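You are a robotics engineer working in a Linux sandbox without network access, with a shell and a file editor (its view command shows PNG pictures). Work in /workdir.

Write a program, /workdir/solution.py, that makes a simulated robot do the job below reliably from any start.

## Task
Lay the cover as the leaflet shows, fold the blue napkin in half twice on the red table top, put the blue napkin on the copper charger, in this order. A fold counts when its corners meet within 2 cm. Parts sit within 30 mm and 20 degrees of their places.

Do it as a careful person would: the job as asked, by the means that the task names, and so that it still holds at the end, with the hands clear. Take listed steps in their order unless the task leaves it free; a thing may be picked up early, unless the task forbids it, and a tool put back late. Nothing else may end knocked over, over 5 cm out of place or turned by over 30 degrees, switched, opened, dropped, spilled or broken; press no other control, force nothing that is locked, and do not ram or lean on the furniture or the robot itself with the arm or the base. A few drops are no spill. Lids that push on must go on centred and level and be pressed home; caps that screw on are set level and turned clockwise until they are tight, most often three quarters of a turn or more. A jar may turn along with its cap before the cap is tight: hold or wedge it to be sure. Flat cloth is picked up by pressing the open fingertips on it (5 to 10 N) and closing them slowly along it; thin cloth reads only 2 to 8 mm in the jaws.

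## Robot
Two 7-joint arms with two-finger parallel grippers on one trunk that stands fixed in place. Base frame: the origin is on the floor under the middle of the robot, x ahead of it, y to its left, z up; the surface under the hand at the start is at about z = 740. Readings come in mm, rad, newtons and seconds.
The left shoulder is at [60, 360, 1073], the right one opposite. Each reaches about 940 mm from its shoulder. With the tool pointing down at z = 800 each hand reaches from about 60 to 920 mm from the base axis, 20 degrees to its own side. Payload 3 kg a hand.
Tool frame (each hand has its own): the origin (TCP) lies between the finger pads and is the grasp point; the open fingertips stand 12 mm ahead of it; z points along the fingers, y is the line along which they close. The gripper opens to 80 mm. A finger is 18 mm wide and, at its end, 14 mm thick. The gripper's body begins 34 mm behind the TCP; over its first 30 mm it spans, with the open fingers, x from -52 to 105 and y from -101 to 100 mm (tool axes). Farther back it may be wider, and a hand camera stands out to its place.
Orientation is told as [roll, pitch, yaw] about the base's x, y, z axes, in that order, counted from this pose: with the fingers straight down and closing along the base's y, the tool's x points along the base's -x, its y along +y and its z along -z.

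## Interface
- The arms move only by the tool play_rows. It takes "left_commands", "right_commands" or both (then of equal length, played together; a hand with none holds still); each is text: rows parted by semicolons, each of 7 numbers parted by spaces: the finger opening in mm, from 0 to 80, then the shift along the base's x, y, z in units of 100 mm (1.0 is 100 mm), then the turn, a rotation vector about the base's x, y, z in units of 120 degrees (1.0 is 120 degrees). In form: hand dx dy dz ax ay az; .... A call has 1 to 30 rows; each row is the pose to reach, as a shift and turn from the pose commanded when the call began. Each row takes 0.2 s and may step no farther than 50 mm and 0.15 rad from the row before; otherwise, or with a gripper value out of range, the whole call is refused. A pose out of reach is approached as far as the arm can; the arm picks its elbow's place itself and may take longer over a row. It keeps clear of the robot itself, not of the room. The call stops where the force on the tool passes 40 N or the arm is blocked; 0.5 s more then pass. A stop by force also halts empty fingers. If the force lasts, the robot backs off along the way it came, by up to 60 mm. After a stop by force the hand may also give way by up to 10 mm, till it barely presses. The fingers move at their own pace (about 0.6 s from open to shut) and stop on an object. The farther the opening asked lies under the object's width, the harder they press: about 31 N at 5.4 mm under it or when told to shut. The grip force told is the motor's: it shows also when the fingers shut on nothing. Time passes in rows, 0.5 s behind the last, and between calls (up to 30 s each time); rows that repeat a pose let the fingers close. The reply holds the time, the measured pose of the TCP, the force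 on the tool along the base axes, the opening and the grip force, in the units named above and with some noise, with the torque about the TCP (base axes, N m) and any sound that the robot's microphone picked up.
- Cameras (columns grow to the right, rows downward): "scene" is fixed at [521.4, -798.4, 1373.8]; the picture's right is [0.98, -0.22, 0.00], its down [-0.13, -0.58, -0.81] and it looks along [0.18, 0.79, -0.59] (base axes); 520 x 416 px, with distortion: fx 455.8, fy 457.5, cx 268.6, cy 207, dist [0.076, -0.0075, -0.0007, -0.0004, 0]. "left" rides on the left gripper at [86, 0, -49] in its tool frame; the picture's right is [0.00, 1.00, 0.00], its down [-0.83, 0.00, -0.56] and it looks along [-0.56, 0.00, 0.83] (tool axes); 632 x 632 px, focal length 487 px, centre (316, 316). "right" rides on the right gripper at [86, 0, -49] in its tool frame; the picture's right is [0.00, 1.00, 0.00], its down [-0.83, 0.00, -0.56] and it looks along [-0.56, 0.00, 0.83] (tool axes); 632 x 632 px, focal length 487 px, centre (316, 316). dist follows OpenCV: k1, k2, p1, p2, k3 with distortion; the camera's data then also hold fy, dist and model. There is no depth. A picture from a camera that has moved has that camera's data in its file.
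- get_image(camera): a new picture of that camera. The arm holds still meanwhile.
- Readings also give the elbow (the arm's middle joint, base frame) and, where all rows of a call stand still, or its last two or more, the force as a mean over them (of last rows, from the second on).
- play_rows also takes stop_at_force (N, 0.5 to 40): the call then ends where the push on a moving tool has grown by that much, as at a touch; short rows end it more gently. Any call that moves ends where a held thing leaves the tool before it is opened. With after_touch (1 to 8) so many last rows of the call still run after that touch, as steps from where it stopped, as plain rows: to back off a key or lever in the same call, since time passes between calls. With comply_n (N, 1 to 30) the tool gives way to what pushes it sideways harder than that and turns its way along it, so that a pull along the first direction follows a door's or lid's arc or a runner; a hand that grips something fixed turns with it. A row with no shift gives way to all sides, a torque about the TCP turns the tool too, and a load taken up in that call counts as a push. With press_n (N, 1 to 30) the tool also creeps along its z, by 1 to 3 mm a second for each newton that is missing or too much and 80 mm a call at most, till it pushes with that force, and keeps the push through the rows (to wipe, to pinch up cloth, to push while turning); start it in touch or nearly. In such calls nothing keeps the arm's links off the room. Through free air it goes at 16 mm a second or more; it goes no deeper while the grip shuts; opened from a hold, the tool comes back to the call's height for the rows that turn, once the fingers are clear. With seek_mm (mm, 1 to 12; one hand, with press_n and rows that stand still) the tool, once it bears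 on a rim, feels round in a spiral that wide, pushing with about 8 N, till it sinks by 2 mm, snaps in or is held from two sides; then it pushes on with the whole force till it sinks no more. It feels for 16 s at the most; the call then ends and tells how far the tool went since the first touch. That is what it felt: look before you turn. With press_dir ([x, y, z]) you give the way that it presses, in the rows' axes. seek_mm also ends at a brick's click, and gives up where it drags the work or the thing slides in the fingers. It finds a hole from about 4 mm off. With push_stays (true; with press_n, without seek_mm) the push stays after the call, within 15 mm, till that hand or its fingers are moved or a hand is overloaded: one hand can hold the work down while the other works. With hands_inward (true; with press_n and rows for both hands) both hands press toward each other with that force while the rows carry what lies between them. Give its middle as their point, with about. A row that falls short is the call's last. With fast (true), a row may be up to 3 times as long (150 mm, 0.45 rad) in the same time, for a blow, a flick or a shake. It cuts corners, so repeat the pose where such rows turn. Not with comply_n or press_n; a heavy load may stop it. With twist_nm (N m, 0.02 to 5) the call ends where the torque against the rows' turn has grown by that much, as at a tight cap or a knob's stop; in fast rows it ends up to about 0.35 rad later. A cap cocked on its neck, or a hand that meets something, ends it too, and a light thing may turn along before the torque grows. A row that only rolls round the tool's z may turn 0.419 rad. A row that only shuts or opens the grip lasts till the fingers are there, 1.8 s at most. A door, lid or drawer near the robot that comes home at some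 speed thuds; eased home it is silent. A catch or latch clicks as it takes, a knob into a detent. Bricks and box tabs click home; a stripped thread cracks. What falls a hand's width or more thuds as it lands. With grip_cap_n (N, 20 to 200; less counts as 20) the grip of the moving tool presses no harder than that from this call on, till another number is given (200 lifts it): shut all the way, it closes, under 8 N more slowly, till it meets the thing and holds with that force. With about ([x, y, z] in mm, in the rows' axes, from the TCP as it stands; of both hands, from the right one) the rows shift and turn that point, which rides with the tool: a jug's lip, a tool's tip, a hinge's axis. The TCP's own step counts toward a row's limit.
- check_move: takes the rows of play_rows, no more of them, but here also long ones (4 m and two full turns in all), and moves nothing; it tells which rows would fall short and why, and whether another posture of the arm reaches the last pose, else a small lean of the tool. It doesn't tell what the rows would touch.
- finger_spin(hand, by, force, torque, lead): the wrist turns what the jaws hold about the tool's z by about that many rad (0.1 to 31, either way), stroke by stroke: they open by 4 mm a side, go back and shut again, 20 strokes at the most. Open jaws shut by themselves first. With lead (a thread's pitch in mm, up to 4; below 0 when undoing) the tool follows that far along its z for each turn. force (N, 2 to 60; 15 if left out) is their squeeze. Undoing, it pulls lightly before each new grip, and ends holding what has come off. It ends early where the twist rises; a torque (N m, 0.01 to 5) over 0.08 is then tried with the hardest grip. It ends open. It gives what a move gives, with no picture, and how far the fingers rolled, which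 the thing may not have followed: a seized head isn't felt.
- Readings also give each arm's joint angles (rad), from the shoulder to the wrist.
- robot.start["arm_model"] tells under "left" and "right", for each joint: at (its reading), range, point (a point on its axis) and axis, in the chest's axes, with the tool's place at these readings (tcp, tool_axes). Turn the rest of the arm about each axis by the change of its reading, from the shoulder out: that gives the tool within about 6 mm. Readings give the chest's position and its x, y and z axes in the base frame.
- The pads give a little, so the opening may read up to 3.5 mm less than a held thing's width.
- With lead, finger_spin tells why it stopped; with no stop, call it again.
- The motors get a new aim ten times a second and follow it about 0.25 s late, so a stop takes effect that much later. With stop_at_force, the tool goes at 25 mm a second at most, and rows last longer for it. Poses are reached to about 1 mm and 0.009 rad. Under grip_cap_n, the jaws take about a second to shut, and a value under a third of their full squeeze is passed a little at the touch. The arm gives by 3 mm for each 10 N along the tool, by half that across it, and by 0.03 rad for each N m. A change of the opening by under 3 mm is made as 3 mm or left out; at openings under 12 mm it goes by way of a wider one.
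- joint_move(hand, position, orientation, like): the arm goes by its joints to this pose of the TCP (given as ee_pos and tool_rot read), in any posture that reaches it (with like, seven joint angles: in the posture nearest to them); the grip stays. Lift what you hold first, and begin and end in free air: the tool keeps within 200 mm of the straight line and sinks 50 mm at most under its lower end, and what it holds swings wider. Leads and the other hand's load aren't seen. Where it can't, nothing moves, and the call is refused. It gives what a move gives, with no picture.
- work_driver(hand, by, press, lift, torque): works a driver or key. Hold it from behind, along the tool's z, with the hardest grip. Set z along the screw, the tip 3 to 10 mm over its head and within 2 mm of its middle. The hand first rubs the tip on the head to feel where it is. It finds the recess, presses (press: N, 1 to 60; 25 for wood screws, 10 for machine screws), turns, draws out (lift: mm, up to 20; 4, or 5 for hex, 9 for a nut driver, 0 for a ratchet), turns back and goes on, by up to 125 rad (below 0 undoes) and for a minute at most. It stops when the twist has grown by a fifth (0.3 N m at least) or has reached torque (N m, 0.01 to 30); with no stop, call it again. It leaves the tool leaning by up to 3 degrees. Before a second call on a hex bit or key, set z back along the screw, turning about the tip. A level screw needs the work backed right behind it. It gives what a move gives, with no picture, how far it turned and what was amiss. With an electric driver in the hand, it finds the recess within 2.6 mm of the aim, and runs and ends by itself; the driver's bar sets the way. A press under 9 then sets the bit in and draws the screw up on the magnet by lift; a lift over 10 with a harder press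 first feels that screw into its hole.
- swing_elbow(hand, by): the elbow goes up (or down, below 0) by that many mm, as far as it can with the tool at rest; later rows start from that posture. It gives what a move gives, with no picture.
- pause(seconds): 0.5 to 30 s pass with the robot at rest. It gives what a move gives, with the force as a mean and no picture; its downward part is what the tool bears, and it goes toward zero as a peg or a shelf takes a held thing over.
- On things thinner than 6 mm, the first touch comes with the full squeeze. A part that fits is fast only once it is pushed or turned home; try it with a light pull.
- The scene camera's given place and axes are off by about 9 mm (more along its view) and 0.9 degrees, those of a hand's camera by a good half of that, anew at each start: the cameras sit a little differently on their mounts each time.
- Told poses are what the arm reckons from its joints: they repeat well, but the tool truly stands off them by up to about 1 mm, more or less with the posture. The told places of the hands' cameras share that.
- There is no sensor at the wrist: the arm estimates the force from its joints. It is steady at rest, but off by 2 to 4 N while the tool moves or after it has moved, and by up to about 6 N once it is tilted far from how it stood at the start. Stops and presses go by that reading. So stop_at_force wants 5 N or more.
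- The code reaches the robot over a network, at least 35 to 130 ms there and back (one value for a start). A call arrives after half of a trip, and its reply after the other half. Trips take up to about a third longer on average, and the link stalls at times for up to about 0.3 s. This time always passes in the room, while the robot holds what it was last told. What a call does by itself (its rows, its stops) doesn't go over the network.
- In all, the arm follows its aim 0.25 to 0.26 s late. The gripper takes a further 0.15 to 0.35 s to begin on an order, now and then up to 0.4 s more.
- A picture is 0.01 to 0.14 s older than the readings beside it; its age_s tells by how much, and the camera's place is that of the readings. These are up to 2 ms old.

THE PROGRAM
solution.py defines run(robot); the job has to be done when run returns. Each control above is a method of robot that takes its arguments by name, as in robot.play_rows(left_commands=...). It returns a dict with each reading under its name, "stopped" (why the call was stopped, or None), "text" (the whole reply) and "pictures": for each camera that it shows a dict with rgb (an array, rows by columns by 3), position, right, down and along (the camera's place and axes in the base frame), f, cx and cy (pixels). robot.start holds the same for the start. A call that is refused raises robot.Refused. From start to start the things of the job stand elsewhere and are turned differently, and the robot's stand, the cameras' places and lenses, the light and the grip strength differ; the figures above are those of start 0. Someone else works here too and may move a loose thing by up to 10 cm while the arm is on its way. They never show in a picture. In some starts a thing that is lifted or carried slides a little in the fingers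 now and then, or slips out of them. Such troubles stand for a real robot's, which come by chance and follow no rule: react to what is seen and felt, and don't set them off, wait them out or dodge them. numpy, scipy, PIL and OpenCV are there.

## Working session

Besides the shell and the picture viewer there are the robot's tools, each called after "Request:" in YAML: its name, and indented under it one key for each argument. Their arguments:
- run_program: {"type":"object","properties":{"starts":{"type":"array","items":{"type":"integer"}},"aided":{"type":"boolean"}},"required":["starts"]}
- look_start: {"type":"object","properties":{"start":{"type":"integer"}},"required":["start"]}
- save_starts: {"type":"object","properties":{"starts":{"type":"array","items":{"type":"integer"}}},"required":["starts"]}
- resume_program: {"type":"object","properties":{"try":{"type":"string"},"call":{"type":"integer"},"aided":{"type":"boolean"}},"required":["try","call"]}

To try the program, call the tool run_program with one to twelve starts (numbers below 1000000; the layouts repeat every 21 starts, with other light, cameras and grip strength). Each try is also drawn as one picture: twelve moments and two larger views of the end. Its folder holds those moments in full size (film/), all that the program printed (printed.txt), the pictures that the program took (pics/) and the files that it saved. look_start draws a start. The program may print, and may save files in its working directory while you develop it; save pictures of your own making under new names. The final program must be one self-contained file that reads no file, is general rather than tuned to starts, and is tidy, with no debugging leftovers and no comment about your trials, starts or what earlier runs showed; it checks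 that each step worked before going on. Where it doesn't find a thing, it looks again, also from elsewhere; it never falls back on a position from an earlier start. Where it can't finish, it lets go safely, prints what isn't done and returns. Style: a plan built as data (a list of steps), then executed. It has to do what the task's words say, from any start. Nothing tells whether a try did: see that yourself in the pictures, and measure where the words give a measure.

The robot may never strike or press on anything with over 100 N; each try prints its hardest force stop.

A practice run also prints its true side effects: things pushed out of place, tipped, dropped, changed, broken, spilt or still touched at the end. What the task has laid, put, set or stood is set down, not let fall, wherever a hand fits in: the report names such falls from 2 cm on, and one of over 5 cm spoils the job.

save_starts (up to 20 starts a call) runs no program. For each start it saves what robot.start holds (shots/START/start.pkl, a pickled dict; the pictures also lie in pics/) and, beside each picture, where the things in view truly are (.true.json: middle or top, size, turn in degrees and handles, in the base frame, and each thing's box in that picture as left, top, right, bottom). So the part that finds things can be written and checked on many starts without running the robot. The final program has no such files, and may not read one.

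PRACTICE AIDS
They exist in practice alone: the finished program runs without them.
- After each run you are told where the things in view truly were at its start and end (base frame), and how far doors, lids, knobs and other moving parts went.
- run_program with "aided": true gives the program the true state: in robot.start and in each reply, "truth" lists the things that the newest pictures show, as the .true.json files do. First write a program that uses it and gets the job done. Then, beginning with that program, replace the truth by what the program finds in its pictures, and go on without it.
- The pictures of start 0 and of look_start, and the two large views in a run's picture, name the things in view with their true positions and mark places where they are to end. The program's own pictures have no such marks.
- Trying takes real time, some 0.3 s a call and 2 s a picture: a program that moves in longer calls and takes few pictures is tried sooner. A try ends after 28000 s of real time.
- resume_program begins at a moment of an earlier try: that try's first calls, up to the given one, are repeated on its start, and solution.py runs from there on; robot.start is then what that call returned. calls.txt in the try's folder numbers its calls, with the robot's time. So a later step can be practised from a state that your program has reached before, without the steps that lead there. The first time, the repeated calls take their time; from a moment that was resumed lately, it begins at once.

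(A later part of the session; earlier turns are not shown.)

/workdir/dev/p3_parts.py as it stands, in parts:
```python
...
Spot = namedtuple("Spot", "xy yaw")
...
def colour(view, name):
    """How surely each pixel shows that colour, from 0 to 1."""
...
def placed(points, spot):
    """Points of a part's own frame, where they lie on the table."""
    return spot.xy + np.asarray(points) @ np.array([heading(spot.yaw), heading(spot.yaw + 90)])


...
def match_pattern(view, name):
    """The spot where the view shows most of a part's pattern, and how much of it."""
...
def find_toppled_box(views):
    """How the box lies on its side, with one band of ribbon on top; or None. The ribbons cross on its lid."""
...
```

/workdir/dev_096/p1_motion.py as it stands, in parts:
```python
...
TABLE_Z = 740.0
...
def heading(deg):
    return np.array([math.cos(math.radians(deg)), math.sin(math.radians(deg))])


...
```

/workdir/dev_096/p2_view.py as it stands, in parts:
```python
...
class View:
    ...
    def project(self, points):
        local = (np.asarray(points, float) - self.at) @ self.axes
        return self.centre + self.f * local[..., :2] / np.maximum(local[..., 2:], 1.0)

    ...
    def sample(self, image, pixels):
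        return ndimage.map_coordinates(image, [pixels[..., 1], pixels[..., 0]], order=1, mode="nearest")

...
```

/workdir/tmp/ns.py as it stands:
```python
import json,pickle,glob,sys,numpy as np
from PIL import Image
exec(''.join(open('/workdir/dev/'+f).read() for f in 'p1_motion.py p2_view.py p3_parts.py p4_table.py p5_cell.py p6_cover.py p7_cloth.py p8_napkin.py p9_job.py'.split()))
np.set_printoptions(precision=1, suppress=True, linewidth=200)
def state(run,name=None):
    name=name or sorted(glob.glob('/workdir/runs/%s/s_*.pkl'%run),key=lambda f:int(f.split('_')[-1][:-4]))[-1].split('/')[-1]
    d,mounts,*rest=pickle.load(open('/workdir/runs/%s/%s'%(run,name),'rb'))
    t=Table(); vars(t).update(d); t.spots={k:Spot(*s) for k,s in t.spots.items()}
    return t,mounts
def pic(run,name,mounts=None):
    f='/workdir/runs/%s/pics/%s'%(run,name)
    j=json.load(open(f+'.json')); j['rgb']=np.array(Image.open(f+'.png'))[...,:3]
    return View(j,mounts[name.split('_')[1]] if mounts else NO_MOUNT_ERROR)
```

```bash
cd /workdir; ls dev; ls runs | tail -15; wc -l dev/p*.py; for d in runs/099_*; do echo "== $d"; tail -25 $d/log.txt | cut -c1-200; done
```

```text
aid.py
base.py
data.py
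e1.py
e10.py
e11.py
e12.py
e13.py
e14.py
e15.py
e16.py
e17.py
e18.py
e19.py
e2.py
e20.py
e21.py
e22.py
e23.py
e24.py
e25.py
e26.py
e27.py
e3.py
e4.py
e5.py
e6.py
e7.py
e8.py
e9.py
full.py
h.py
mont.py
p1_motion.py
p2_view.py
p3_old.py
p3_parts.py
p4_table.py
p5_cell.py
p6_cover.py
p7_cloth.py
p7_old.py
p8_napkin.py
p9_job.py
spy.py
098_start10524
098_start10529
098_start10531
098_start10534
098_start10536
098_start10537
098_start10538
098_start10539
098_start10540
099_start10600
099_start10601
099_start10602
099_start10603
099_start10604
099_start10605
   226 dev/p1_motion.py
   162 dev/p2_view.py
   177 dev/p3_old.py
   271 dev/p3_parts.py
   377 dev/p4_table.py
   190 dev/p5_cell.py
   228 dev/p6_cover.py
   180 dev/p7_cloth.py
    62 dev/p7_old.py
   594 dev/p8_napkin.py
    61 dev/p9_job.py
  2528 total
== runs/099_start10600
== 0 look the table over  call 0 T 0
== 1 lay the fork  call 39 T 56
  carry right [874, -389, 764, 0, -20, 34] [870, -380, 770, 0, 48, 115] 66.0
   STOP 74.5 fell short ['right hand out of reach, approached as far as the arm can: row 6 (row 6: the arm is stretched; short by 2.0 mm and 0.105 rad)'] {'right': ([870, -387, 856, 0, -2, 55], [870, 
moving the favour box: the right hand did not get there (fell short)
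topple right [874, -389, 764, 0, -20, 34] [870, -380, 770, 0, 48, 115] False
{'name': 'pink favour box', 'centre': [861.0, -397.0, 761.0], 'size': [45.0, 45.0, 42.0], 'yaw': -34.0, 'tilt': 0, 'foot_top_z': [740.0, 782.0]}
after Spot(xy=array([ 863., -396.]), yaw=np.float64(-34.77037856352737)) {'name': 'pink favour box', 'centre': [861.0, -397.0, 761.0], 'size': [45.0, 45.0, 42.0], 'yaw': -34.0, 'tilt': 0, 'foot_top_z'
== 2 lay the spoon  call 56 T 85
  carry right [863, -397, 764, 0, -20, -35] [850, -80, 770, 0, 48, 200] 66.0
   STOP 100.8 fell short ['right hand out of reach, approached as far as the arm can: row 14 (row 14: the arm is stretched; short by 9.0 mm and 0.122 rad)'] {'right': ([856, -290, 856, 0, 3, 45], [850
moving the favour box: the right hand did not get there (fell short)
topple right [863, -397, 764, 0, -20, -35] [850, -80, 770, 0, 48, 200] False
{'name': 'pink favour box', 'centre': [840.0, -296.0, 761.0], 'size': [45.0, 45.0, 42.0], 'yaw': 51.0, 'tilt': 0, 'foot_top_z': [740.0, 782.0]}
after Spot(xy=array([ 841., -296.]), yaw=np.float64(-39.21770216297274)) {'name': 'pink favour box', 'centre': [840.0, -296.0, 761.0], 'size': [45.0, 45.0, 42.0], 'yaw': 51.0, 'tilt': 0, 'foot_top_z':
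== 3 lay the glass  call 86 T 144
  carry right [841, -295, 764, 0, -20, -39] [770, -380, 770, 0, 48, 85] 66.0
topple right [841, -295, 764, 0, -20, -39] [770, -380, 770, 0, 48, 85] True
{'name': 'pink favour box', 'centre': [771.0, -378.0, 762.0], 'size': [45.0, 45.0, 42.0], 'yaw': 172.0, 'tilt': 90, 'foot_top_z': [740.0, 785.0]}
lay the glass: the favour box is not to be seen
== runs/099_start10601
== 0 look the table over  call 0 T 0
== 1 lay the fork  call 37 T 57
  carry right [805, -473, 764, 0, -20, 6] [810, -480, 770, 0, 48, 120] 66.0
topple right [805, -473, 764, 0, -20, 6] [810, -480, 770, 0, 48, 120] True
{'name': 'pink favour box', 'centre': [807.0, -474.0, 762.0], 'size': [45.0, 45.0, 42.0], 'yaw': 30.0, 'tilt': 90, 'foot_top_z': [740.0, 785.0]}
lay the fork: the favour box is not to be seen
== runs/099_start10602
== 0 look the table over  call 0 T 0
== 1 lay the fork  call 39 T 59
  carry right [849, -295, 764, 0, -20, 15] [850, -300, 770, 0, 48, 180] 66.0
moving the favour box: the fingers met something on the way down
topple right [849, -295, 764, 0, -20, 15] [850, -300, 770, 0, 48, 180] False
{'name': 'pink favour box', 'centre': [767.0, -342.0, 761.0], 'size': [45.0, 45.0, 42.0], 'yaw': -71.0, 'tilt': 0, 'foot_top_z': [740.0, 782.0]}
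after Spot(xy=array([ 769., -341.]), yaw=np.float64(18.98663680268168)) {'name': 'pink favour box', 'centre': [767.0, -342.0, 761.0], 'size': [45.0, 45.0, 42.0], 'yaw': -71.0, 'tilt': 0, 'foot_top_z':
== 2 lay the spoon  call 53 T 81
  carry right [770, -342, 764, 0, -20, 19] [810, -40, 770, 0, 48, 145] 66.0
topple right [770, -342, 764, 0, -20, 19] [810, -40, 770, 0, 48, 145] True
{'name': 'pink favour box', 'centre': [808.0, -38.0, 762.0], 'size': [45.0, 45.0, 42.0], 'yaw': 54.0, 'tilt': 90, 'foot_top_z': [740.0, 785.0]}
  fallen favour box Spot(xy=array([825., -50.]), yaw=143.69403874977547)
   can False [[-23, 360, 1389], [346, -221, 1145]] right hand would fall short: row 6, 7, 8, 9, 10, 11, 12, 13, 14, 15, 16, 17, 18, 19, 20, 21, 22, 23, 24 (row 6: the arm is stretched; short by 3.0 mm
   can False [[-23, 360, 1389], [348, -223, 1146]] right hand would fall short: row 6, 7, 8, 9, 10, 11, 12, 13, 14, 15, 16, 17, 18, 19, 20, 21 (row 6: the arm is stretched; short by 2.0 mm and 0.157 r
   can True [[-23, 360, 1389], [347, -223, 1146]] 
  carry right [806, -36, 764, 0, 45, 144] [690, -140, 775, 0, -28, 64] 69
after Spot(xy=array([ 687., -143.]), yaw=np.float64(-25.14869627863007)) {'name': 'pink favour box', 'centre': [689.0, -142.0, 766.0], 'size': [45.0, 45.0, 42.0], 'yaw': -25.0, 'tilt': 0, 'foot_top_z'
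== 3 lay the glass  call 99 T 178
  carry right [696, -141, 764, 0, -20, -25] [770, -360, 770, 0, 48, 115] 66.0
topple right [696, -141, 764, 0, -20, -25] [770, -360, 770, 0, 48, 115] True
{'name': 'pink favour box', 'centre': [766.0, -352.0, 762.0], 'size': [45.0, 45.0, 42.0], 'yaw': 25.0, 'tilt': 90, 'foot_top_z': [740.0, 785.0]}
lay the glass: the favour box is not to be seen
== runs/099_start10603
== 1 lay the fork  call 39 T 58
  carry right [778, -383, 764, 0, -20, 37] [770, -380, 770, 0, 48, 150] 66.0
topple right [778, -383, 764, 0, -20, 37] [770, -380, 770, 0, 48, 150] True
{'name': 'pink favour box', 'centre': [763.0, -375.0, 762.0], 'size': [45.0, 45.0, 42.0], 'yaw': 60.0, 'tilt': 90, 'foot_top_z': [740.0, 785.0]}
  fallen favour box Spot(xy=array([ 779., -385.]), yaw=149.92723043321405)
   can True [[-22, 356, 1389], [326, -314, 1256]] 
  carry right [758, -373, 764, 0, 45, 150] [750, -380, 770, 0, -28, -2] 69
after Spot(xy=array([ 741., -379.]), yaw=np.float64(-1.6626274121527729)) {'name': 'pink favour box', 'centre': [744.0, -380.0, 761.0], 'size': [45.0, 45.0, 42.0], 'yaw': -91.0, 'tilt': 0, 'foot_top_z
== 2 lay the spoon  call 85 T 169
  carry right [745, -379, 764, 0, -20, -2] [830, -40, 770, 0, 48, 205] 66.0
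   STOP 190.2 stopped in row 5 (right hand): the held thing left the tool; the commanded pose is now the measured one [] {'right': ([745, -379, 853, 0, -20, -2], [745, -379, 854, 0, -20, -2], [307, -3
moving the favour box: the right hand did not get there (stopped in row 5 (right hand): the held thing left the tool; the commanded pose is now the measured one)
topple right [745, -379, 764, 0, -20, -2] [830, -40, 770, 0, 48, 205] False
{'name': 'pink favour box', 'centre': [734.0, -379.0, 761.0], 'size': [45.0, 45.0, 42.0], 'yaw': -114.0, 'tilt': 0, 'foot_top_z': [740.0, 782.0]}
after Spot(xy=array([ 735., -379.]), yaw=np.float64(-24.03415321266951)) {'name': 'pink favour box', 'centre': [734.0, -379.0, 761.0], 'size': [45.0, 45.0, 42.0], 'yaw': -114.0, 'tilt': 0, 'foot_top_z
== 3 lay the glass  call 130 T 272
  carry right [735, -379, 764, 0, -20, -24] [770, -380, 770, 0, 48, 120] 66.0
topple right [735, -379, 764, 0, -20, -24] [770, -380, 770, 0, 48, 120] True
{'name': 'pink favour box', 'centre': [766.0, -373.0, 762.0], 'size': [45.0, 45.0, 42.0], 'yaw': 30.0, 'tilt': 90, 'foot_top_z': [740.0, 785.0]}
  fallen favour box Spot(xy=array([ 775., -389.]), yaw=119.9751889124705)
   can True [[-24, 364, 1389], [322, -251, 1235]] 
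  carry right [763, -368, 764, 0, 45, 120] [770, -360, 770, 0, -28, 0] 69
   STOP 356.2 stopped in row 25 (right hand): the held thing left the tool; the commanded pose is now the measured one [] {'right': ([770, -359, 804, 0, -28, 0], [770, -360, 805, 0, -28, 0], [338, -32
moving the favour box: the right hand did not get there (stopped in row 25 (right hand): the held thing left the tool; the commanded pose is now the measured one)
after Spot(xy=array([ 757., -362.]), yaw=np.float64(3.3106855364883856)) {'name': 'pink favour box', 'centre': [759.0, -363.0, 761.0], 'size': [45.0, 45.0, 42.0], 'yaw': -87.0, 'tilt': 0, 'foot_top_z'
== runs/099_start10604
== 0 look the table over  call 0 T 0
== 1 lay the fork  call 39 T 55
  carry right [808, -435, 764, 0, -20, -23] [810, -440, 770, 0, 48, 85] 66.0
   STOP 75.7 fell short ['right hand out of reach, approached as far as the arm can: row 15 (row 15: the arm is stretched; short by 2.0 mm and 0.105 rad)'] {'right': ([807, -437, 857, 0, 23, 46], [810
moving the favour box: the right hand did not get there (fell short)
topple right [808, -435, 764, 0, -20, -23] [810, -440, 770, 0, 48, 85] False
{'name': 'pink favour box', 'centre': [787.0, -456.0, 761.0], 'size': [45.0, 45.0, 42.0], 'yaw': -44.0, 'tilt': 0, 'foot_top_z': [740.0, 782.0]}
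after Spot(xy=array([ 790., -457.]), yaw=np.float64(-43.74739274592707)) {'name': 'pink favour box', 'centre': [787.0, -456.0, 761.0], 'size': [45.0, 45.0, 42.0], 'yaw': -44.0, 'tilt': 0, 'foot_top_z'
== 2 lay the spoon  call 56 T 88
  carry right [789, -457, 764, 0, -20, -44] [790, -40, 770, 0, 48, 125] 66.0
   STOP 107.1 fell short ['right hand out of reach, approached as far as the arm can: row 27 (row 27: the arm is stretched; short by 12.0 mm and 0.087 rad)'] {'right': ([788, -172, 858, -1, 26, 72], [
moving the favour box: the right hand did not get there (fell short)
topple right [789, -457, 764, 0, -20, -44] [790, -40, 770, 0, 48, 125] False
{'name': 'pink favour box', 'centre': [775.0, -157.0, 773.0], 'size': [45.0, 45.0, 42.0], 'yaw': 7.0, 'tilt': 85, 'foot_top_z': [745.0, 802.0]}
after Spot(xy=array([ 777., -155.]), yaw=np.float64(-12.666039706137838)) {'name': 'pink favour box', 'centre': [775.0, -157.0, 773.0], 'size': [45.0, 45.0, 42.0], 'yaw': 7.0, 'tilt': 85, 'foot_top_z'
== 3 lay the glass  call 83 T 141
cannot topple
{'name': 'pink favour box', 'centre': [775.0, -157.0, 773.0], 'size': [45.0, 45.0, 42.0], 'yaw': 7.0, 'tilt': 85, 'foot_top_z': [745.0, 802.0]}
after Spot(xy=array([ 771., -157.]), yaw=np.float64(-13.400690201136825)) {'name': 'pink favour box', 'centre': [775.0, -157.0, 773.0], 'size': [45.0, 45.0, 42.0], 'yaw': 7.0, 'tilt': 85, 'foot_top_z'
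== runs/099_start10605
   can False [[-23, 360, 1389], [372, -368, 1169]] right hand would fall short: row 8, 9, 10, 11, 12, 13, 14, 15, 16, 17, 18, 19, 20, 21 (row 8: the arm is stretched; short by 2.0 mm and 0.052 rad; an
   can False [[-23, 360, 1389], [367, -419, 1168]] right hand would fall short: row 12, 13, 14, 15, 16 (row 12: the arm is stretched; short by 1.0 mm and 0.14 rad; another posture of the arm reaches t
   can False [[-23, 360, 1389], [367, -419, 1168]] right hand would fall short: row 10, 11, 12, 13, 14, 15, 21, 22, 23, 24, 25, 26 (row 10: the arm is stretched; short by 1.0 mm and 0.07 rad; another 
   can False [[-23, 360, 1389], [367, -419, 1168]] right hand would fall short: row 13, 14, 15, 16, 17, 18 (row 13: the arm is stretched; short by 1.0 mm and 0.07 rad; another posture of the arm reach
   can False [[-23, 360, 1389], [378, -367, 1145]] right hand would fall short: row 6, 7, 8, 9, 10, 11, 12, 13, 14, 15, 16 (row 6: the arm is stretched; short by 1.0 mm and 0.157 rad; another posture 
   can False [[-23, 360, 1389], [378, -366, 1145]] right hand would fall short: row 6, 7, 8, 9, 10, 11, 12, 13, 14, 15, 16, 17, 18, 19, 20, 21, 22, 23 (row 6: the arm is stretched; short by 1.0 mm and
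   can False [[-23, 360, 1389], [370, -398, 1168]] right hand would fall short: row 13, 14, 15, 16, 17 (row 13: the arm is stretched; short by 2.0 mm and 0.157 rad; another posture of the arm reaches 
   can False [[-23, 360, 1389], [370, -398, 1168]] right hand would fall short: row 11, 12, 13, 14, 15, 16, 17, 21, 22, 23, 24, 25, 26 (row 11: the arm is stretched; short by 2.0 mm and 0.192 rad; ano
   can False [[-23, 360, 1389], [370, -398, 1168]] right hand would fall short: row 15, 16, 17, 18 (row 15: the arm is stretched; short by 1.0 mm and 0.122 rad; another posture of the arm reaches the 
   can False [[-23, 360, 1389], [371, -369, 1172]] right hand would fall short: row 8, 9, 10, 11, 12, 13, 14, 15 (row 8: the arm is stretched; short by 1.0 mm and 0.105 rad; another posture of the arm
   can False [[-23, 360, 1389], [371, -369, 1172]] right hand would fall short: row 8, 9, 10, 11, 12, 13, 14, 15, 16, 17, 18, 19, 20, 21 (row 8: the arm is stretched; short by 1.0 mm and 0.07 rad; ano
   can False [[-23, 360, 1389], [365, -424, 1170]] right hand would fall short: row 12, 13, 14, 15 (row 12: the arm is stretched; short by 2.0 mm and 0.087 rad; another posture of the arm reaches the 
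   can False [[-23, 360, 1389], [365, -423, 1170]] right hand would fall short: row 10, 11, 12, 13, 14, 15, 21, 22, 23, 24, 25, 26 (row 10: the arm is stretched; short by 1.0 mm and 0.07 rad; another 
   can False [[-23, 360, 1389], [365, -423, 1170]] right hand would fall short: row 13, 14, 15, 16, 17, 18 (row 13: the arm is stretched; short by 1.0 mm and 0.052 rad; another posture of the arm reac
   can False [[-23, 360, 1389], [378, -367, 1149]] right hand would fall short: row 6, 7, 8, 9, 10, 11, 12, 13, 14, 15, 16, 17 (row 6: the arm is stretched; short by 1.0 mm and 0.157 rad; another post
   can False [[-23, 360, 1389], [377, -367, 1149]] right hand would fall short: row 6, 7, 8, 9, 10, 11, 12, 13, 14, 15, 16, 17, 18, 19, 20, 21, 22, 23 (row 6: the arm is stretched; short by 1.0 mm and
   can True [[-23, 360, 1389], [376, -370, 1157]] 
  carry right [876, -356, 764, 0, -15, -4] [870, -360, 764, 0, -15, 0] 69
after Spot(xy=array([ 840., -357.]), yaw=np.float64(-0.09364332545775511)) {'name': 'pink favour box', 'centre': [875.0, -360.0, 762.0], 'size': [45.0, 45.0, 42.0], 'yaw': 90.0, 'tilt': 90, 'foot_top_
== 2 lay the spoon  call 411 T 585
  carry right [842, -358, 764, 0, -20, 0] [590, 20, 770, 0, 48, 85] 66.0
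moving the favour box: it is not in the fingers
topple right [842, -358, 764, 0, -20, 0] [590, 20, 770, 0, 48, 85] False
{'name': 'pink favour box', 'centre': [886.0, -342.0, 762.0], 'size': [45.0, 45.0, 42.0], 'yaw': 73.0, 'tilt': 90, 'foot_top_z': [740.0, 785.0]}
lay the spoon: the favour box is not to be seen
```

```bash
cd /workdir; cat tmp/t20.py; grep -n "def find_toppled_box" -A70 dev/*.py | cut -c1-200 | head -150
```

```text
exec(open('/workdir/tmp/ns.py').read())
run='098_start10538'
t,m=state(run)
fs=[f.split('/')[-1][:-4] for f in sorted(glob.glob('/workdir/runs/%s/pics/*.png'%run))]
fs=[f for f in fs if 139<=int(f[:3])<=232 and 'scene' not in f]
V={f:pic(run,f,m) for f in fs}
for f in fs:
    a,b=match_pattern(V[f],"box's side"),match_pattern(V[f],'favour box')
    print(f,a[0].xy,int(a[0].yaw),'%.2f'%a[1],'| up %.2f'%b[1])
for g in (['199_right','201_right'],['194_right','197_right'],['220_right','222_right'],['213_right','215_right','218_right'],['157_right','159_right','168_right'],['139_right','142_right','144_right']):
    s=find_toppled_box([V[f] for f in g]); print(g,s)
    if s: 
        t.spots.pop('favour box',None); print(next(Planner(t).rightings('favour box',s),None))
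t,m=state('098_start10531','s_140.pkl')
for r in itertools.islice(Planner(t).rightings('glass',Spot(np.array([668.1,73.9]),190.9)),4): print(r)
dev/p3_parts.py:232:def find_toppled_box(views):
dev/p3_parts.py-233-    """How the box lies on its side, with one band of ribbon on top; or None. The ribbons cross on its lid."""
dev/p3_parts.py-234-    matches = [(view, spot) for view in views for spot, share in [match_pattern(view, "box's side")]
dev/p3_parts.py-235-               if share > PATTERNS["box's side"].least]
dev/p3_parts.py-236-    agreeing = max(([(view, b) for view, b in matches if length(a.xy - b.xy) < 8 and abs(wrap(a.yaw - b.yaw, 180)) < 10]
dev/p3_parts.py-237-                    for _, a in matches), key=len, default=[])
dev/p3_parts.py-238-    face, votes = np.array(list(itertools.product((-16, -12, -8, 8, 12, 16), range(6, 38, 2)))), np.zeros(2)
dev/p3_parts.py-239-    for (view, spot), half in itertools.product(agreeing, (0, 180)):
dev/p3_parts.py-240-        end = Spot(spot.xy + 20 * heading(spot.yaw + half), spot.yaw + half)
dev/p3_parts.py-241-        facing = (view.at[:2] - end.xy) @ heading(end.yaw) / (view.at[2] - TABLE_Z)
dev/p3_parts.py-242-        if facing > 0.15:
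dev/p3_parts.py-243-            pixels = view.project(np.column_stack([placed(face[:, :1] * (0, 1), end), TABLE_Z + face[:, 1]]))
dev/p3_parts.py-244-            votes += facing * (view.sample(colour(view, "bluish"), pixels).mean() - 0.08) * heading(end.yaw)
dev/p3_parts.py-245-    if len(agreeing) < 2 or length(votes) < 0.015 or max(match_pattern(view, "favour box")[1] for view in views) > 0.8:
dev/p3_parts.py-246-        return None
dev/p3_parts.py-247-    return Spot(np.mean([spot.xy for _, spot in agreeing], axis=0) - 20 * heading(bearing(votes)), bearing(votes))
dev/p3_parts.py-248-
dev/p3_parts.py-249-
dev/p3_parts.py-250-def surely_fallen(views, name, table):
dev/p3_parts.py-251-    """Whether two views agree on how a round part lies."""
dev/p3_parts.py-252-    spots = filter(None, (fit_round([view], name, table, fallen=True) for view in views))
dev/p3_parts.py-253-    return any(length(a.xy - b.xy) < 8 and abs(wrap(a.yaw - b.yaw)) < 10 for a, b in itertools.combinations(spots, 2))
dev/p3_parts.py-254-
dev/p3_parts.py-255-
dev/p3_parts.py-256-def find_leaning(views, name, table):
dev/p3_parts.py-257-    """The rough spot of a part that leans on the charger's rim, where its top shows askew in every view; or None."""
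dev/p3_parts.py-258-    matches = sorted((match_pattern(view, name) for view in views), key=lambda match: -match[1])
dev/p3_parts.py-259-    spots = [spot for spot, share in matches if share > 0.6 and length(spot.xy - table.charger) < CHARGER_RADIUS + 48]
dev/p3_parts.py-260-    places = [spot.xy for spot in spots if length(spot.xy - spots[0].xy) < 35]
dev/p3_parts.py-261-    return Spot(np.mean(places, axis=0), spots[0].yaw) if len(places) > 1 else None
dev/p3_parts.py-262-
dev/p3_parts.py-263-
dev/p3_parts.py-264-def still_there(view, name, spot):
dev/p3_parts.py-265-    """Whether a close view, which may show only some of a part, shows it at that spot."""
dev/p3_parts.py-266-    points = np.linspace((-80, 0), (80, 0), 33) if PARTS[name].symmetry == 360 else circle((0, 0), 13, 12)
dev/p3_parts.py-267-    sideways = np.linspace(-9, 9, 7)[:, None, None] * [0, 1]
dev/p3_parts.py-268-    pixels = view.project(with_z(placed(points + sideways, spot), PATTERNS[name].z))
dev/p3_parts.py-269-    seen = view.clear(pixels).all(axis=0)
dev/p3_parts.py-270-    covered = view.sample(view.off_table() * (1.0 - view.cutlery), pixels).max(axis=0) > 0.5
dev/p3_parts.py-271-    return seen.sum() < len(points) / 4 or covered[seen].mean() > 0.85
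```

```bash
cd /workdir; cat > tmp/t21.py <<'E'
exec(open('/workdir/tmp/ns.py').read())
import sys
for run,n in (('099_start10601',14),('099_start10600',14),('099_start10602',14)):
    t,m=state(run)
    fs=[f.split('/')[-1][:-4] for f in sorted(glob.glob('/workdir/runs/%s/pics/*.png'%run))]
    fs=[f for f in fs if 'scene' not in f][-n:]
    print(run)
    for f in fs:
        v=pic(run,f,m)
        a,b=match_pattern(v,"box's side"),match_pattern(v,'favour box')
        print(f,np.round(v.at),a[0].xy,int(a[0].yaw),'%.2f'%a[1],'| up %.2f'%b[1],b[0].xy)
E
python3 tmp/t21.py; grep -n "find_toppled_box" -B22 -A22 dev/p4_table.py dev/p6_cover.py | cut -c1-170
```

```text
099_start10601
101_right [ 436. -595. 1099.] [ 400. -558.] 0 0.50 | up 0.40 [ 402. -562.]
104_right [ 431. -283. 1098.] [ 400. -197.] 0 0.50 | up 0.40 [ 400. -197.]
106_right [ 666. -131. 1054.] [ 941. -116.] 0 0.62 | up 0.00 [708.   35.2]
108_right [ 594. -119. 1098.] [ 941.  -115.9] 0 0.61 | up 0.60 [538.  38.]
111_right [ 436. -127. 1098.] [398. -38.] 0 0.50 | up 0.60 [491.6  84.8]
114_left [ 672.  131. 1046.] [ 888. -116.] 0 0.46 | up 0.60 [707.3  27.3]
117_left [ 597.  119. 1089.] [920.  -55.8] 86 0.46 | up 0.60 [531.  63.]
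119_left [ 439.  127. 1088.] [412. 123.] 0 0.50 | up 0.60 [700.4  33.6]
121_left [ 669.  285. 1047.] [744.4 161.8] 26 0.40 | up 0.00 [669.1 177.1]
124_left [ 594.  282. 1088.] [736.1 159.7] -25 0.41 | up 0.60 [535. 154.]
126_left [ 434.  284. 1089.] [407. 236.] 0 0.50 | up 0.60 [491. 125.]
128_left [ 668.  438. 1048.] [768. 561.] 0 0.50 | up 0.40 [770. 563.]
131_left [ 595.  442. 1088.] [711. 562.] 0 0.50 | up 0.40 [715. 564.]
133_left [ 435.  439. 1088.] [409. 321.] 0 0.50 | up 0.40 [411. 319.]
099_start10600
160_right [ 423. -501. 1100.] [ 404. -364.] 0 0.50 | up 0.40 [ 404. -362.]
162_right [ 422. -193. 1100.] [ 392. -133.] 0 0.50 | up 0.40 [ 394. -132.]
166_left [ 594.   45. 1100.] [903.  35.] 0 0.50 | up 0.60 [587.2 188.2]
168_left [ 666.   59. 1056.] [1019.7  -87.5] -14 0.83 | up 0.59 [744.8 156.8]
170_left [ 436.   53. 1099.] [348. -74.] 0 0.50 | up 0.60 [492.3 192.1]
172_left [ 591.  207. 1100.] [964.6 183.8] 80 0.53 | up 0.60 [601.5 275.2]
174_left [ 661.  214. 1055.] [935.8 163.6] -5 0.54 | up 0.60 [741. 140.]
177_left [ 432.  213. 1099.] [356.  77.] 0 0.50 | up 0.60 [762.4 136.1]
179_left [ 591.  368. 1100.] [723.6 277.8] -13 0.41 | up 0.60 [551.7 247.5]
181_left [ 660.  366. 1056.] [935.4 157.6] -24 0.53 | up 0.43 [938.4 154.5]
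183_left [ 429.  367. 1099.] [378. 389.] 0 0.50 | up 0.60 [583.7 278.2]
185_left [ 592.  528. 1100.] [519. 664.] 0 0.50 | up 0.40 [521. 664.]
188_left [ 663.  519. 1056.] [705. 657.] 0 0.50 | up 0.40 [707. 660.]
190_left [ 432.  523. 1100.] [354. 656.] 0 0.50 | up 0.40 [350. 655.]
099_start10602
174_right [ 433. -511. 1091.] [ 400. -450.] 0 0.50 | up 0.40 [ 402. -452.]
176_right [ 435. -202. 1091.] [ 402. -116.] 0 0.50 | up 0.40 [ 404. -161.]
180_left [ 596.   49. 1092.] [ 899. -126.] 0 0.50 | up 0.60 [567.1 122. ]
182_left [ 669.   64. 1049.] [970.  106.9] 0 0.61 | up 0.56 [717.3  82. ]
184_left [ 439.   58. 1092.] [406.  27.] 0 0.50 | up 0.60 [498.1 208.9]
187_left [ 591.  213. 1092.] [951.2 104.7] -9 0.53 | up 0.60 [584.3 263. ]
189_left [ 664.  220. 1050.] [971.5 100. ] -18 0.63 | up 0.60 [715.3  66.5]
191_left [ 431.  218. 1091.] [400. 144.] 0 0.50 | up 0.60 [626.2 224.6]
193_left [ 589.  374. 1092.] [709.  240.7] -45 0.40 | up 0.60 [648.9 273. ]
195_left [ 661.  373. 1049.] [937.5 162.2] -77 0.49 | up 0.39 [942.6 159. ]
198_left [ 427.  373. 1092.] [395. 313.] 0 0.50 | up 0.60 [603.7 183.3]
200_left [ 588.  534. 1092.] [643. 700.] 0 0.50 | up 0.40 [646. 678.]
202_left [ 661.  526. 1050.] [730. 673.] 0 0.50 | up 0.40 [730. 675.]
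204_left [ 430.  529. 1092.] [400. 479.] 0 0.50 | up 0.40 [402. 478.]
dev/p6_cover.py-41-            near = self.table.lost.pop(name) if name in self.table.lost else self.place.hint()
dev/p6_cover.py-42-        for distance, swing in ((310, 0), (350, 50), (350, -50)):
dev/p6_cover.py-43-            view = self.place.look_at(near, distance, hand, swing, pitches=(10, 0, 20, -12, -22))
dev/p6_cover.py-44-            if view and name in self.place.take_stock(view):
dev/p6_cover.py-45-                if length(self.table.spots[name].xy - near) < 40:
dev/p6_cover.py-46-                    return
dev/p6_cover.py-47-                near = self.table.spots[name].xy
dev/p6_cover.py-48-        if not self.make_out(name, near):
dev/p6_cover.py-49-            self.place.search(name, near)
dev/p6_cover.py-50-
dev/p6_cover.py-51-    def make_out(self, name, near):
dev/p6_cover.py-52-        """Looks from all sides at a part that may have been dropped, and stands it up if it has fallen over;
dev/p6_cover.py-53-        returns whether it can now be taken. From a slant, the tea light looks the same standing or lying."""
dev/p6_cover.py-54-        for _ in range(4):
dev/p6_cover.py-55-            views = [view for swing in (0, 80, -80, 180) for view in [self.place.look_at(near, 380, swing=swing)] if view]
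dev/p6_cover.py-56-            upright = [self.table.spots[name].xy for view in views if name in self.place.take_stock(view)]
dev/p6_cover.py-57-            if any(length(a - b) < 6 for a, b in itertools.combinations(upright, 2)) and not (
dev/p6_cover.py-58-                    name in ROUND and surely_fallen(views, name, self.table)):
dev/p6_cover.py-59-                return True
dev/p6_cover.py-60-            self.table.spots.pop(name, None)
dev/p6_cover.py-61-            fallen = fit_round(views, name, self.table, fallen=True) if name in ROUND else None
dev/p6_cover.py-62-            if name == "favour box":
dev/p6_cover.py:63:                fallen = find_toppled_box(views)
dev/p6_cover.py-64-            if fallen is None:
dev/p6_cover.py-65-                leaning = find_leaning(views, name, self.table)
dev/p6_cover.py-66-                self.table.spots.update({name: leaning} if leaning else {})
dev/p6_cover.py-67-                return leaning is not None
dev/p6_cover.py-68-            near = self.stand_up(name, fallen)
dev/p6_cover.py-69-        return False
dev/p6_cover.py-70-
dev/p6_cover.py-71-    def stand_up(self, name, fallen):
dev/p6_cover.py-72-        """Stands a fallen part up; returns where it is to be looked for afterwards."""
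dev/p6_cover.py-73-        for transfer in Planner(self.table).rightings(name, fallen):
dev/p6_cover.py-74-            hand, ends = transfer.hand, [transfer.pick.pose, transfer.place.pose]
dev/p6_cover.py-75-            room = path_headroom(self.table.heights(10.0), hand_points(80.0), ends)
dev/p6_cover.py-76-            way = [raised(p, max(35.0, PARTS[name].height / 2 + 10 - room)) for p in ends]
dev/p6_cover.py-77-            self.place.travel(hand, raised(ends[0], HOVER), transfer.pick.opening)
dev/p6_cover.py-78-            if self.arms.can_play({hand: [ends[0], *np.linspace(*way, 24), ends[1]]}):
dev/p6_cover.py-79-                self.carry(name, transfer, way)
dev/p6_cover.py-80-                return self.arms.aim[hand][:2]
dev/p6_cover.py-81-        raise Trouble("the %s lies on its side where no hand can stand it up" % name)
dev/p6_cover.py-82-
dev/p6_cover.py-83-    def lay(self, name):
dev/p6_cover.py-84-        """Brings a part to its place, after any earlier one that has left its own."""
dev/p6_cover.py-85-        order = list(COVER)
```

```bash
cd /workdir; cat > tmp/t21.py <<'E'
exec(open('/workdir/tmp/ns.py').read())
import sys
for run,lo,hi in (('099_start10601',50,90),('099_start10600',100,145),('099_start10602',112,160)):
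    t,m=state(run)
    fs=[f.split('/')[-1][:-4] for f in sorted(glob.glob('/workdir/runs/%s/pics/*.png'%run))]
    fs=[f for f in fs if 'scene' not in f and lo<=int(f[:3])<=hi]
    print(run)
    for f in fs:
        v=pic(run,f,m)
        a,b=match_pattern(v,"box's side"),match_pattern(v,'favour box')
        print(f,np.round(v.at),a[0].xy,int(a[0].yaw),'%.2f'%a[1],'| up %.2f'%b[1],b[0].xy)
E
python3 tmp/t21.py; sed -n 1,60p dev/p3_parts.py | cut -c1-170
```

```text
099_start10601
061_right [ 819. -497.  922.] [ 806.2 -473.7] -60 1.00 | up 0.70 [ 805.8 -473.1]
064_right [ 689. -470. 1023.] [ 808.2 -473.6] -60 1.00 | up 0.70 [ 810.7 -473.6]
066_right [ 712. -579. 1058.] [ 807.8 -473.2] -60 1.00 | up 0.70 [ 809.2 -470.9]
069_right [ 733. -366. 1059.] [ 807.2 -473. ] -60 1.00 | up 0.70 [ 808.3 -474.4]
071_right [ 691. -469. 1099.] [ 807.2 -473. ] -60 1.00 | up 0.70 [ 809.1 -473.3]
074_right [ 779. -597. 1098.] [ 807.2 -472.5] -60 1.00 | up 0.70 [ 807.8 -470.6]
076_right [ 802. -361. 1098.] [ 806.8 -473.8] -60 1.00 | up 0.70 [ 806.9 -475.6]
080_right [ 931. -492. 1098.] [ 805.8 -473.4] -60 1.00 | up 0.70 [ 803.9 -473.4]
083_right [ 691. -469. 1098.] [ 807.8 -472.8] -60 1.00 | up 0.70 [ 809.7 -473.1]
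085_right [ 662. -437. 1055.] [ 808.2 -472.7] -60 1.00 | up 0.70 [ 810.8 -473.3]
087_right [ 591. -441. 1098.] [ 807.2 -472.4] -60 1.00 | up 0.70 [ 810.3 -472.6]
090_right [ 665. -591. 1054.] [ 808.8 -474.4] -60 1.00 | up 0.70 [ 811.4 -472.3]
099_start10600
102_left [ 664.   59. 1055.] [1020.7  -87.4] -13 0.83 | up 0.60 [744.7 157.5]
106_right [ 653. -194. 1055.] [ 815.9 -278.1] -30 0.99 | up 1.00 [ 841.1 -295.6]
107_right [ 653. -194. 1055.] [ 815.9 -278.1] -30 0.99 | up 1.00 [ 841.1 -295.6]
109_right [ 711. -295. 1024.] [ 826.3 -284.3] -8 0.64 | up 1.00 [ 841.3 -295.1]
121_right [ 760. -401.  927.] [ 768.4 -376.9] 82 1.00 | up 0.70 [ 768.7 -376.2]
124_right [ 640. -373. 1023.] [ 770.9 -377.4] 82 1.00 | up 0.70 [ 773.6 -377.5]
126_right [ 668. -487. 1059.] [ 769.9 -376.8] 82 1.00 | up 0.70 [ 771.6 -375. ]
128_right [ 682. -264. 1059.] [ 770.7 -377.4] 82 1.00 | up 0.70 [ 772.3 -378.9]
131_right [ 642. -373. 1099.] [ 770.6 -377.4] 82 1.00 | up 0.70 [ 772.6 -377.4]
133_right [ 738. -504. 1100.] [ 769.5 -376.5] 82 1.00 | up 0.70 [ 769.9 -374.8]
135_right [ 755. -255. 1100.] [ 769.8 -377. ] 82 1.00 | up 0.70 [ 770.  -378.9]
139_right [ 896. -389. 1100.] [ 768.4 -377.8] 82 0.89 | up 0.62 [ 766.4 -377.8]
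142_right [ 642. -373. 1099.] [ 770.7 -377.4] 82 1.00 | up 0.70 [ 772.6 -377.4]
144_right [ 581. -347. 1099.] [ 769.8 -377.2] 82 1.00 | up 0.70 [ 772.7 -377.8]
099_start10602
113_right [ 573. -169. 1091.] [ 678.9 -133.3] 5 0.62 | up 1.00 [ 694.3 -140.9]
116_right [ 699. -260. 1091.] [ 681.5 -163.2] 74 0.64 | up 1.00 [ 689.9 -138. ]
118_right [ 643.  -30. 1092.] [ 677.2 -138.8] -56 0.62 | up 1.00 [ 692.4 -145.4]
122_right [ 807. -112. 1091.] [ 678.1 -165.6] 64 0.68 | up 1.00 [ 687.  -142.9]
123_right [ 807. -112. 1091.] [ 678.2 -165.5] 64 0.68 | up 1.00 [ 687.1 -143. ]
126_right [ 569. -171. 1016.] [ 679.  -133.3] 6 0.66 | up 1.00 [ 695.9 -140.7]
137_right [ 784. -378.  916.] [ 768.  -355.4] -65 0.91 | up 0.56 [ 767.7 -354.9]
139_right [ 649. -365. 1016.] [ 768.3 -351.4] -65 1.00 | up 0.70 [ 770.8 -351. ]
141_right [ 686. -469. 1052.] [ 767.8 -351.1] -65 1.00 | up 0.70 [ 769.4 -348.9]
144_right [ 679. -257. 1052.] [ 767.2 -351.1] -65 1.00 | up 0.70 [ 768.6 -352.5]
146_right [ 650. -365. 1091.] [ 767.6 -351.7] -65 1.00 | up 0.70 [ 769.6 -351.6]
148_right [ 754. -479. 1091.] [ 766.6 -350.7] -65 1.00 | up 0.70 [ 767. -349.]
150_right [ 746. -243. 1091.] [ 766.7 -351.8] -65 1.00 | up 0.70 [ 767.1 -353.6]
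154_right [ 891. -357. 1091.] [ 765.8 -351.9] -65 1.00 | up 0.70 [ 763.9 -352.1]
157_right [ 650. -364. 1091.] [ 767.9 -351.4] -65 1.00 | up 0.70 [ 769.8 -351.1]
159_right [ 592. -355. 1091.] [ 767.4 -351.6] -65 1.00 | up 0.70 [ 770.2 -351.4]

# ---------------------------------------------------------------- the parts of the cover

Spot = namedtuple("Spot", "xy yaw")
Part = namedtuple("Part", "height width grip_z symmetry outline")
# A mark is a colour that a part shows (weight above 0) or lacks (below 0) at points of its own frame.
Mark = namedtuple("Mark", "colour points weight")
Pattern = namedtuple("Pattern", "z marks least symmetry")

HANDLE = [(-90, 3), (-83, 6.5), (-68, 7), (-40, 5.5), (0, 3.5), (14, 3.2)]
FORK_PROFILE = np.array(HANDLE + [(23, 5), (35, 10.5), (48, 11), (90, 10)])
SPOON_PROFILE = np.array(HANDLE + [(31, 3.5), (36, 11), (46, 17), (60, 19.5), (74, 17), (84, 11), (89, 3)])
# Foot and top of the parts that can fall over, and the tea light's wax: radius and height.
BODIES = {"glass": ((17.0, 0.0), (22.0, 68.0)), "tea light": ((24.0, 0.0), (24.0, 30.0)),
          "favour box": ((22.5, 0.0), (22.5, 40.0))}
ROUND = ("glass", "tea light")
WAX = (22.0, 29.5)


def both_sides(profile):
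    return np.vstack([profile, profile[::-1] * [1, -1]])


def square(half):
    return half * np.array([[1.0, 1], [-1, 1], [-1, -1], [1, -1]])


PARTS = {
    "fork": Part(14, 7, 753.5, 360, both_sides(FORK_PROFILE)),
    "spoon": Part(15, 9, 753.5, 360, both_sides(SPOON_PROFILE)),
    "glass": Part(68, 42, 786.0, 0, circle((0, 0), 23, 16)),
    "favour box": Part(42, 45, 764.0, 90, square(23)),
    "tea light": Part(30, 48, 758.0, 0, circle((0, 0), 24, 16)),
}


def cutlery_pattern(profile, bowl):
    """Gold just inside the outline, and neither gold nor the leaflet outside it.
    Where a bowl has its flanks, only a spoon is gold."""
    stations = np.arange(-87, 88, 3.0)
    half = np.interp(stations, *profile.T)
    inner = both_sides(np.column_stack([stations, np.maximum(half - 3.0, 0.0)]))
    outer = np.vstack([np.column_stack([stations, half + 5.0]), list(itertools.product((-94, 94), (0.5, 2, 3, 4, 6)))])
    flanks = both_sides(np.array(list(itertools.product(range(52, 70, 2), (12.5, 15.5) if bowl else (15.5, 18)))))
    marks = [Mark("gold", inner, 0.62), Mark("gold", flanks, 0.38)] if bowl else \
            [Mark("gold", inner, 1.0), Mark("gold", np.vstack([flanks, -flanks]), -0.8)]
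    beside = both_sides(np.column_stack([stations, half + 10.0]))
    return Pattern(TABLE_Z + 7, [*marks, Mark("gold", both_sides(outer), -0.8), Mark("paper", beside, -0.6)], 0.76, 360)


def patterns():
    grid = np.moveaxis(np.mgrid[-30:31:2, -30:31:2], 0, 2).reshape(-1, 2).astype(float)
    radius, lid, arms = np.hypot(*grid.T), np.abs(grid).max(axis=1) <= 20, np.abs(grid).min(axis=1)
    side, across = lid & (np.abs(grid[:, 0]) <= 18), np.abs(grid[:, 1])
    return {
        "fork": cutlery_pattern(FORK_PROFILE, bowl=False),
        "spoon": cutlery_pattern(SPOON_PROFILE, bowl=True),
        "glass": Pattern(804.0, [Mark("cobalt", grid[radius <= 17], 1.0)], 0.82, 0),
        "favour box": Pattern(780.0, [Mark("bluish", grid[lid & (arms <= 2) & (radius > 9)], 0.6),
                                      Mark("pale", grid[lid & (arms >= 6)], 0.4)], 0.78, 90),
```

```bash
cd /workdir; cat > tmp/t22.py <<'E'
exec(open('/workdir/tmp/ns.py').read())
import sys
crops=[]
for run,g in (('099_start10601',['071_right','074_right','076_right','080_right']),('099_start10600',['131_right','133_right','135_right','139_right']),('099_start10602',['146_right','148_right','150_right','154_right'])):
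    t,m=state(run)
    V=[pic(run,f,m) for f in g]
    print(run,find_toppled_box(V))
    face=np.array(list(itertools.product((-16, -12, -8, 8, 12, 16), range(6, 38, 2))))
    for view,f in zip(V,g):
        spot,share=match_pattern(view,"box's side")
        im=cv2.imread('/workdir/runs/%s/pics/%s.png'%(run,f))
        c=view.project(np.array([[*spot.xy,765.]]))[0].astype(int)
        for half in (0,180):
            end = Spot(spot.xy + 20 * heading(spot.yaw + half), spot.yaw + half)
            facing = (view.at[:2] - end.xy) @ heading(end.yaw) / (view.at[2] - TABLE_Z)
            pixels = view.project(np.column_stack([placed(face[:, :1] * (0, 1), end), TABLE_Z + face[:, 1]]))
            print('  ',f,half,'%.2f'%facing,'%.3f'%view.sample(colour(view, "bluish"), pixels).mean())
        im=cv2.copyMakeBorder(im,80,80,80,80,cv2.BORDER_CONSTANT)
        crops.append(cv2.resize(im[c[1]+20:c[1]+140,c[0]+20:c[0]+140],(300,300),interpolation=cv2.INTER_CUBIC))
cv2.imwrite('tmp/a.png',np.vstack([np.hstack(crops[i:i+4]) for i in (0,4,8)]))
E
python3 tmp/t22.py
```

```text
099_start10601 None
   071_right 0 -0.22 0.228
   071_right 180 0.11 0.000
   074_right 0 0.21 0.000
   074_right 180 -0.32 0.194
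   076_right 0 -0.34 0.083
   076_right 180 0.22 0.011
   080_right 0 0.16 0.000
   080_right 180 -0.28 0.232
099_start10600 None
   131_right 0 -0.09 0.293
   131_right 180 -0.02 0.279
   133_right 0 -0.42 0.000
   133_right 180 0.31 0.000
   135_right 0 0.28 0.000
   135_right 180 -0.39 0.021
   139_right 0 -0.04 0.290
   139_right 180 -0.07 0.288
099_start10602 None
   146_right 0 -0.16 0.267
   146_right 180 0.05 0.066
   148_right 0 0.26 0.000
   148_right 180 -0.37 0.142
   150_right 0 -0.36 0.004
   150_right 180 0.25 0.008
   154_right 0 0.10 0.000
   154_right 180 -0.22 0.256
```

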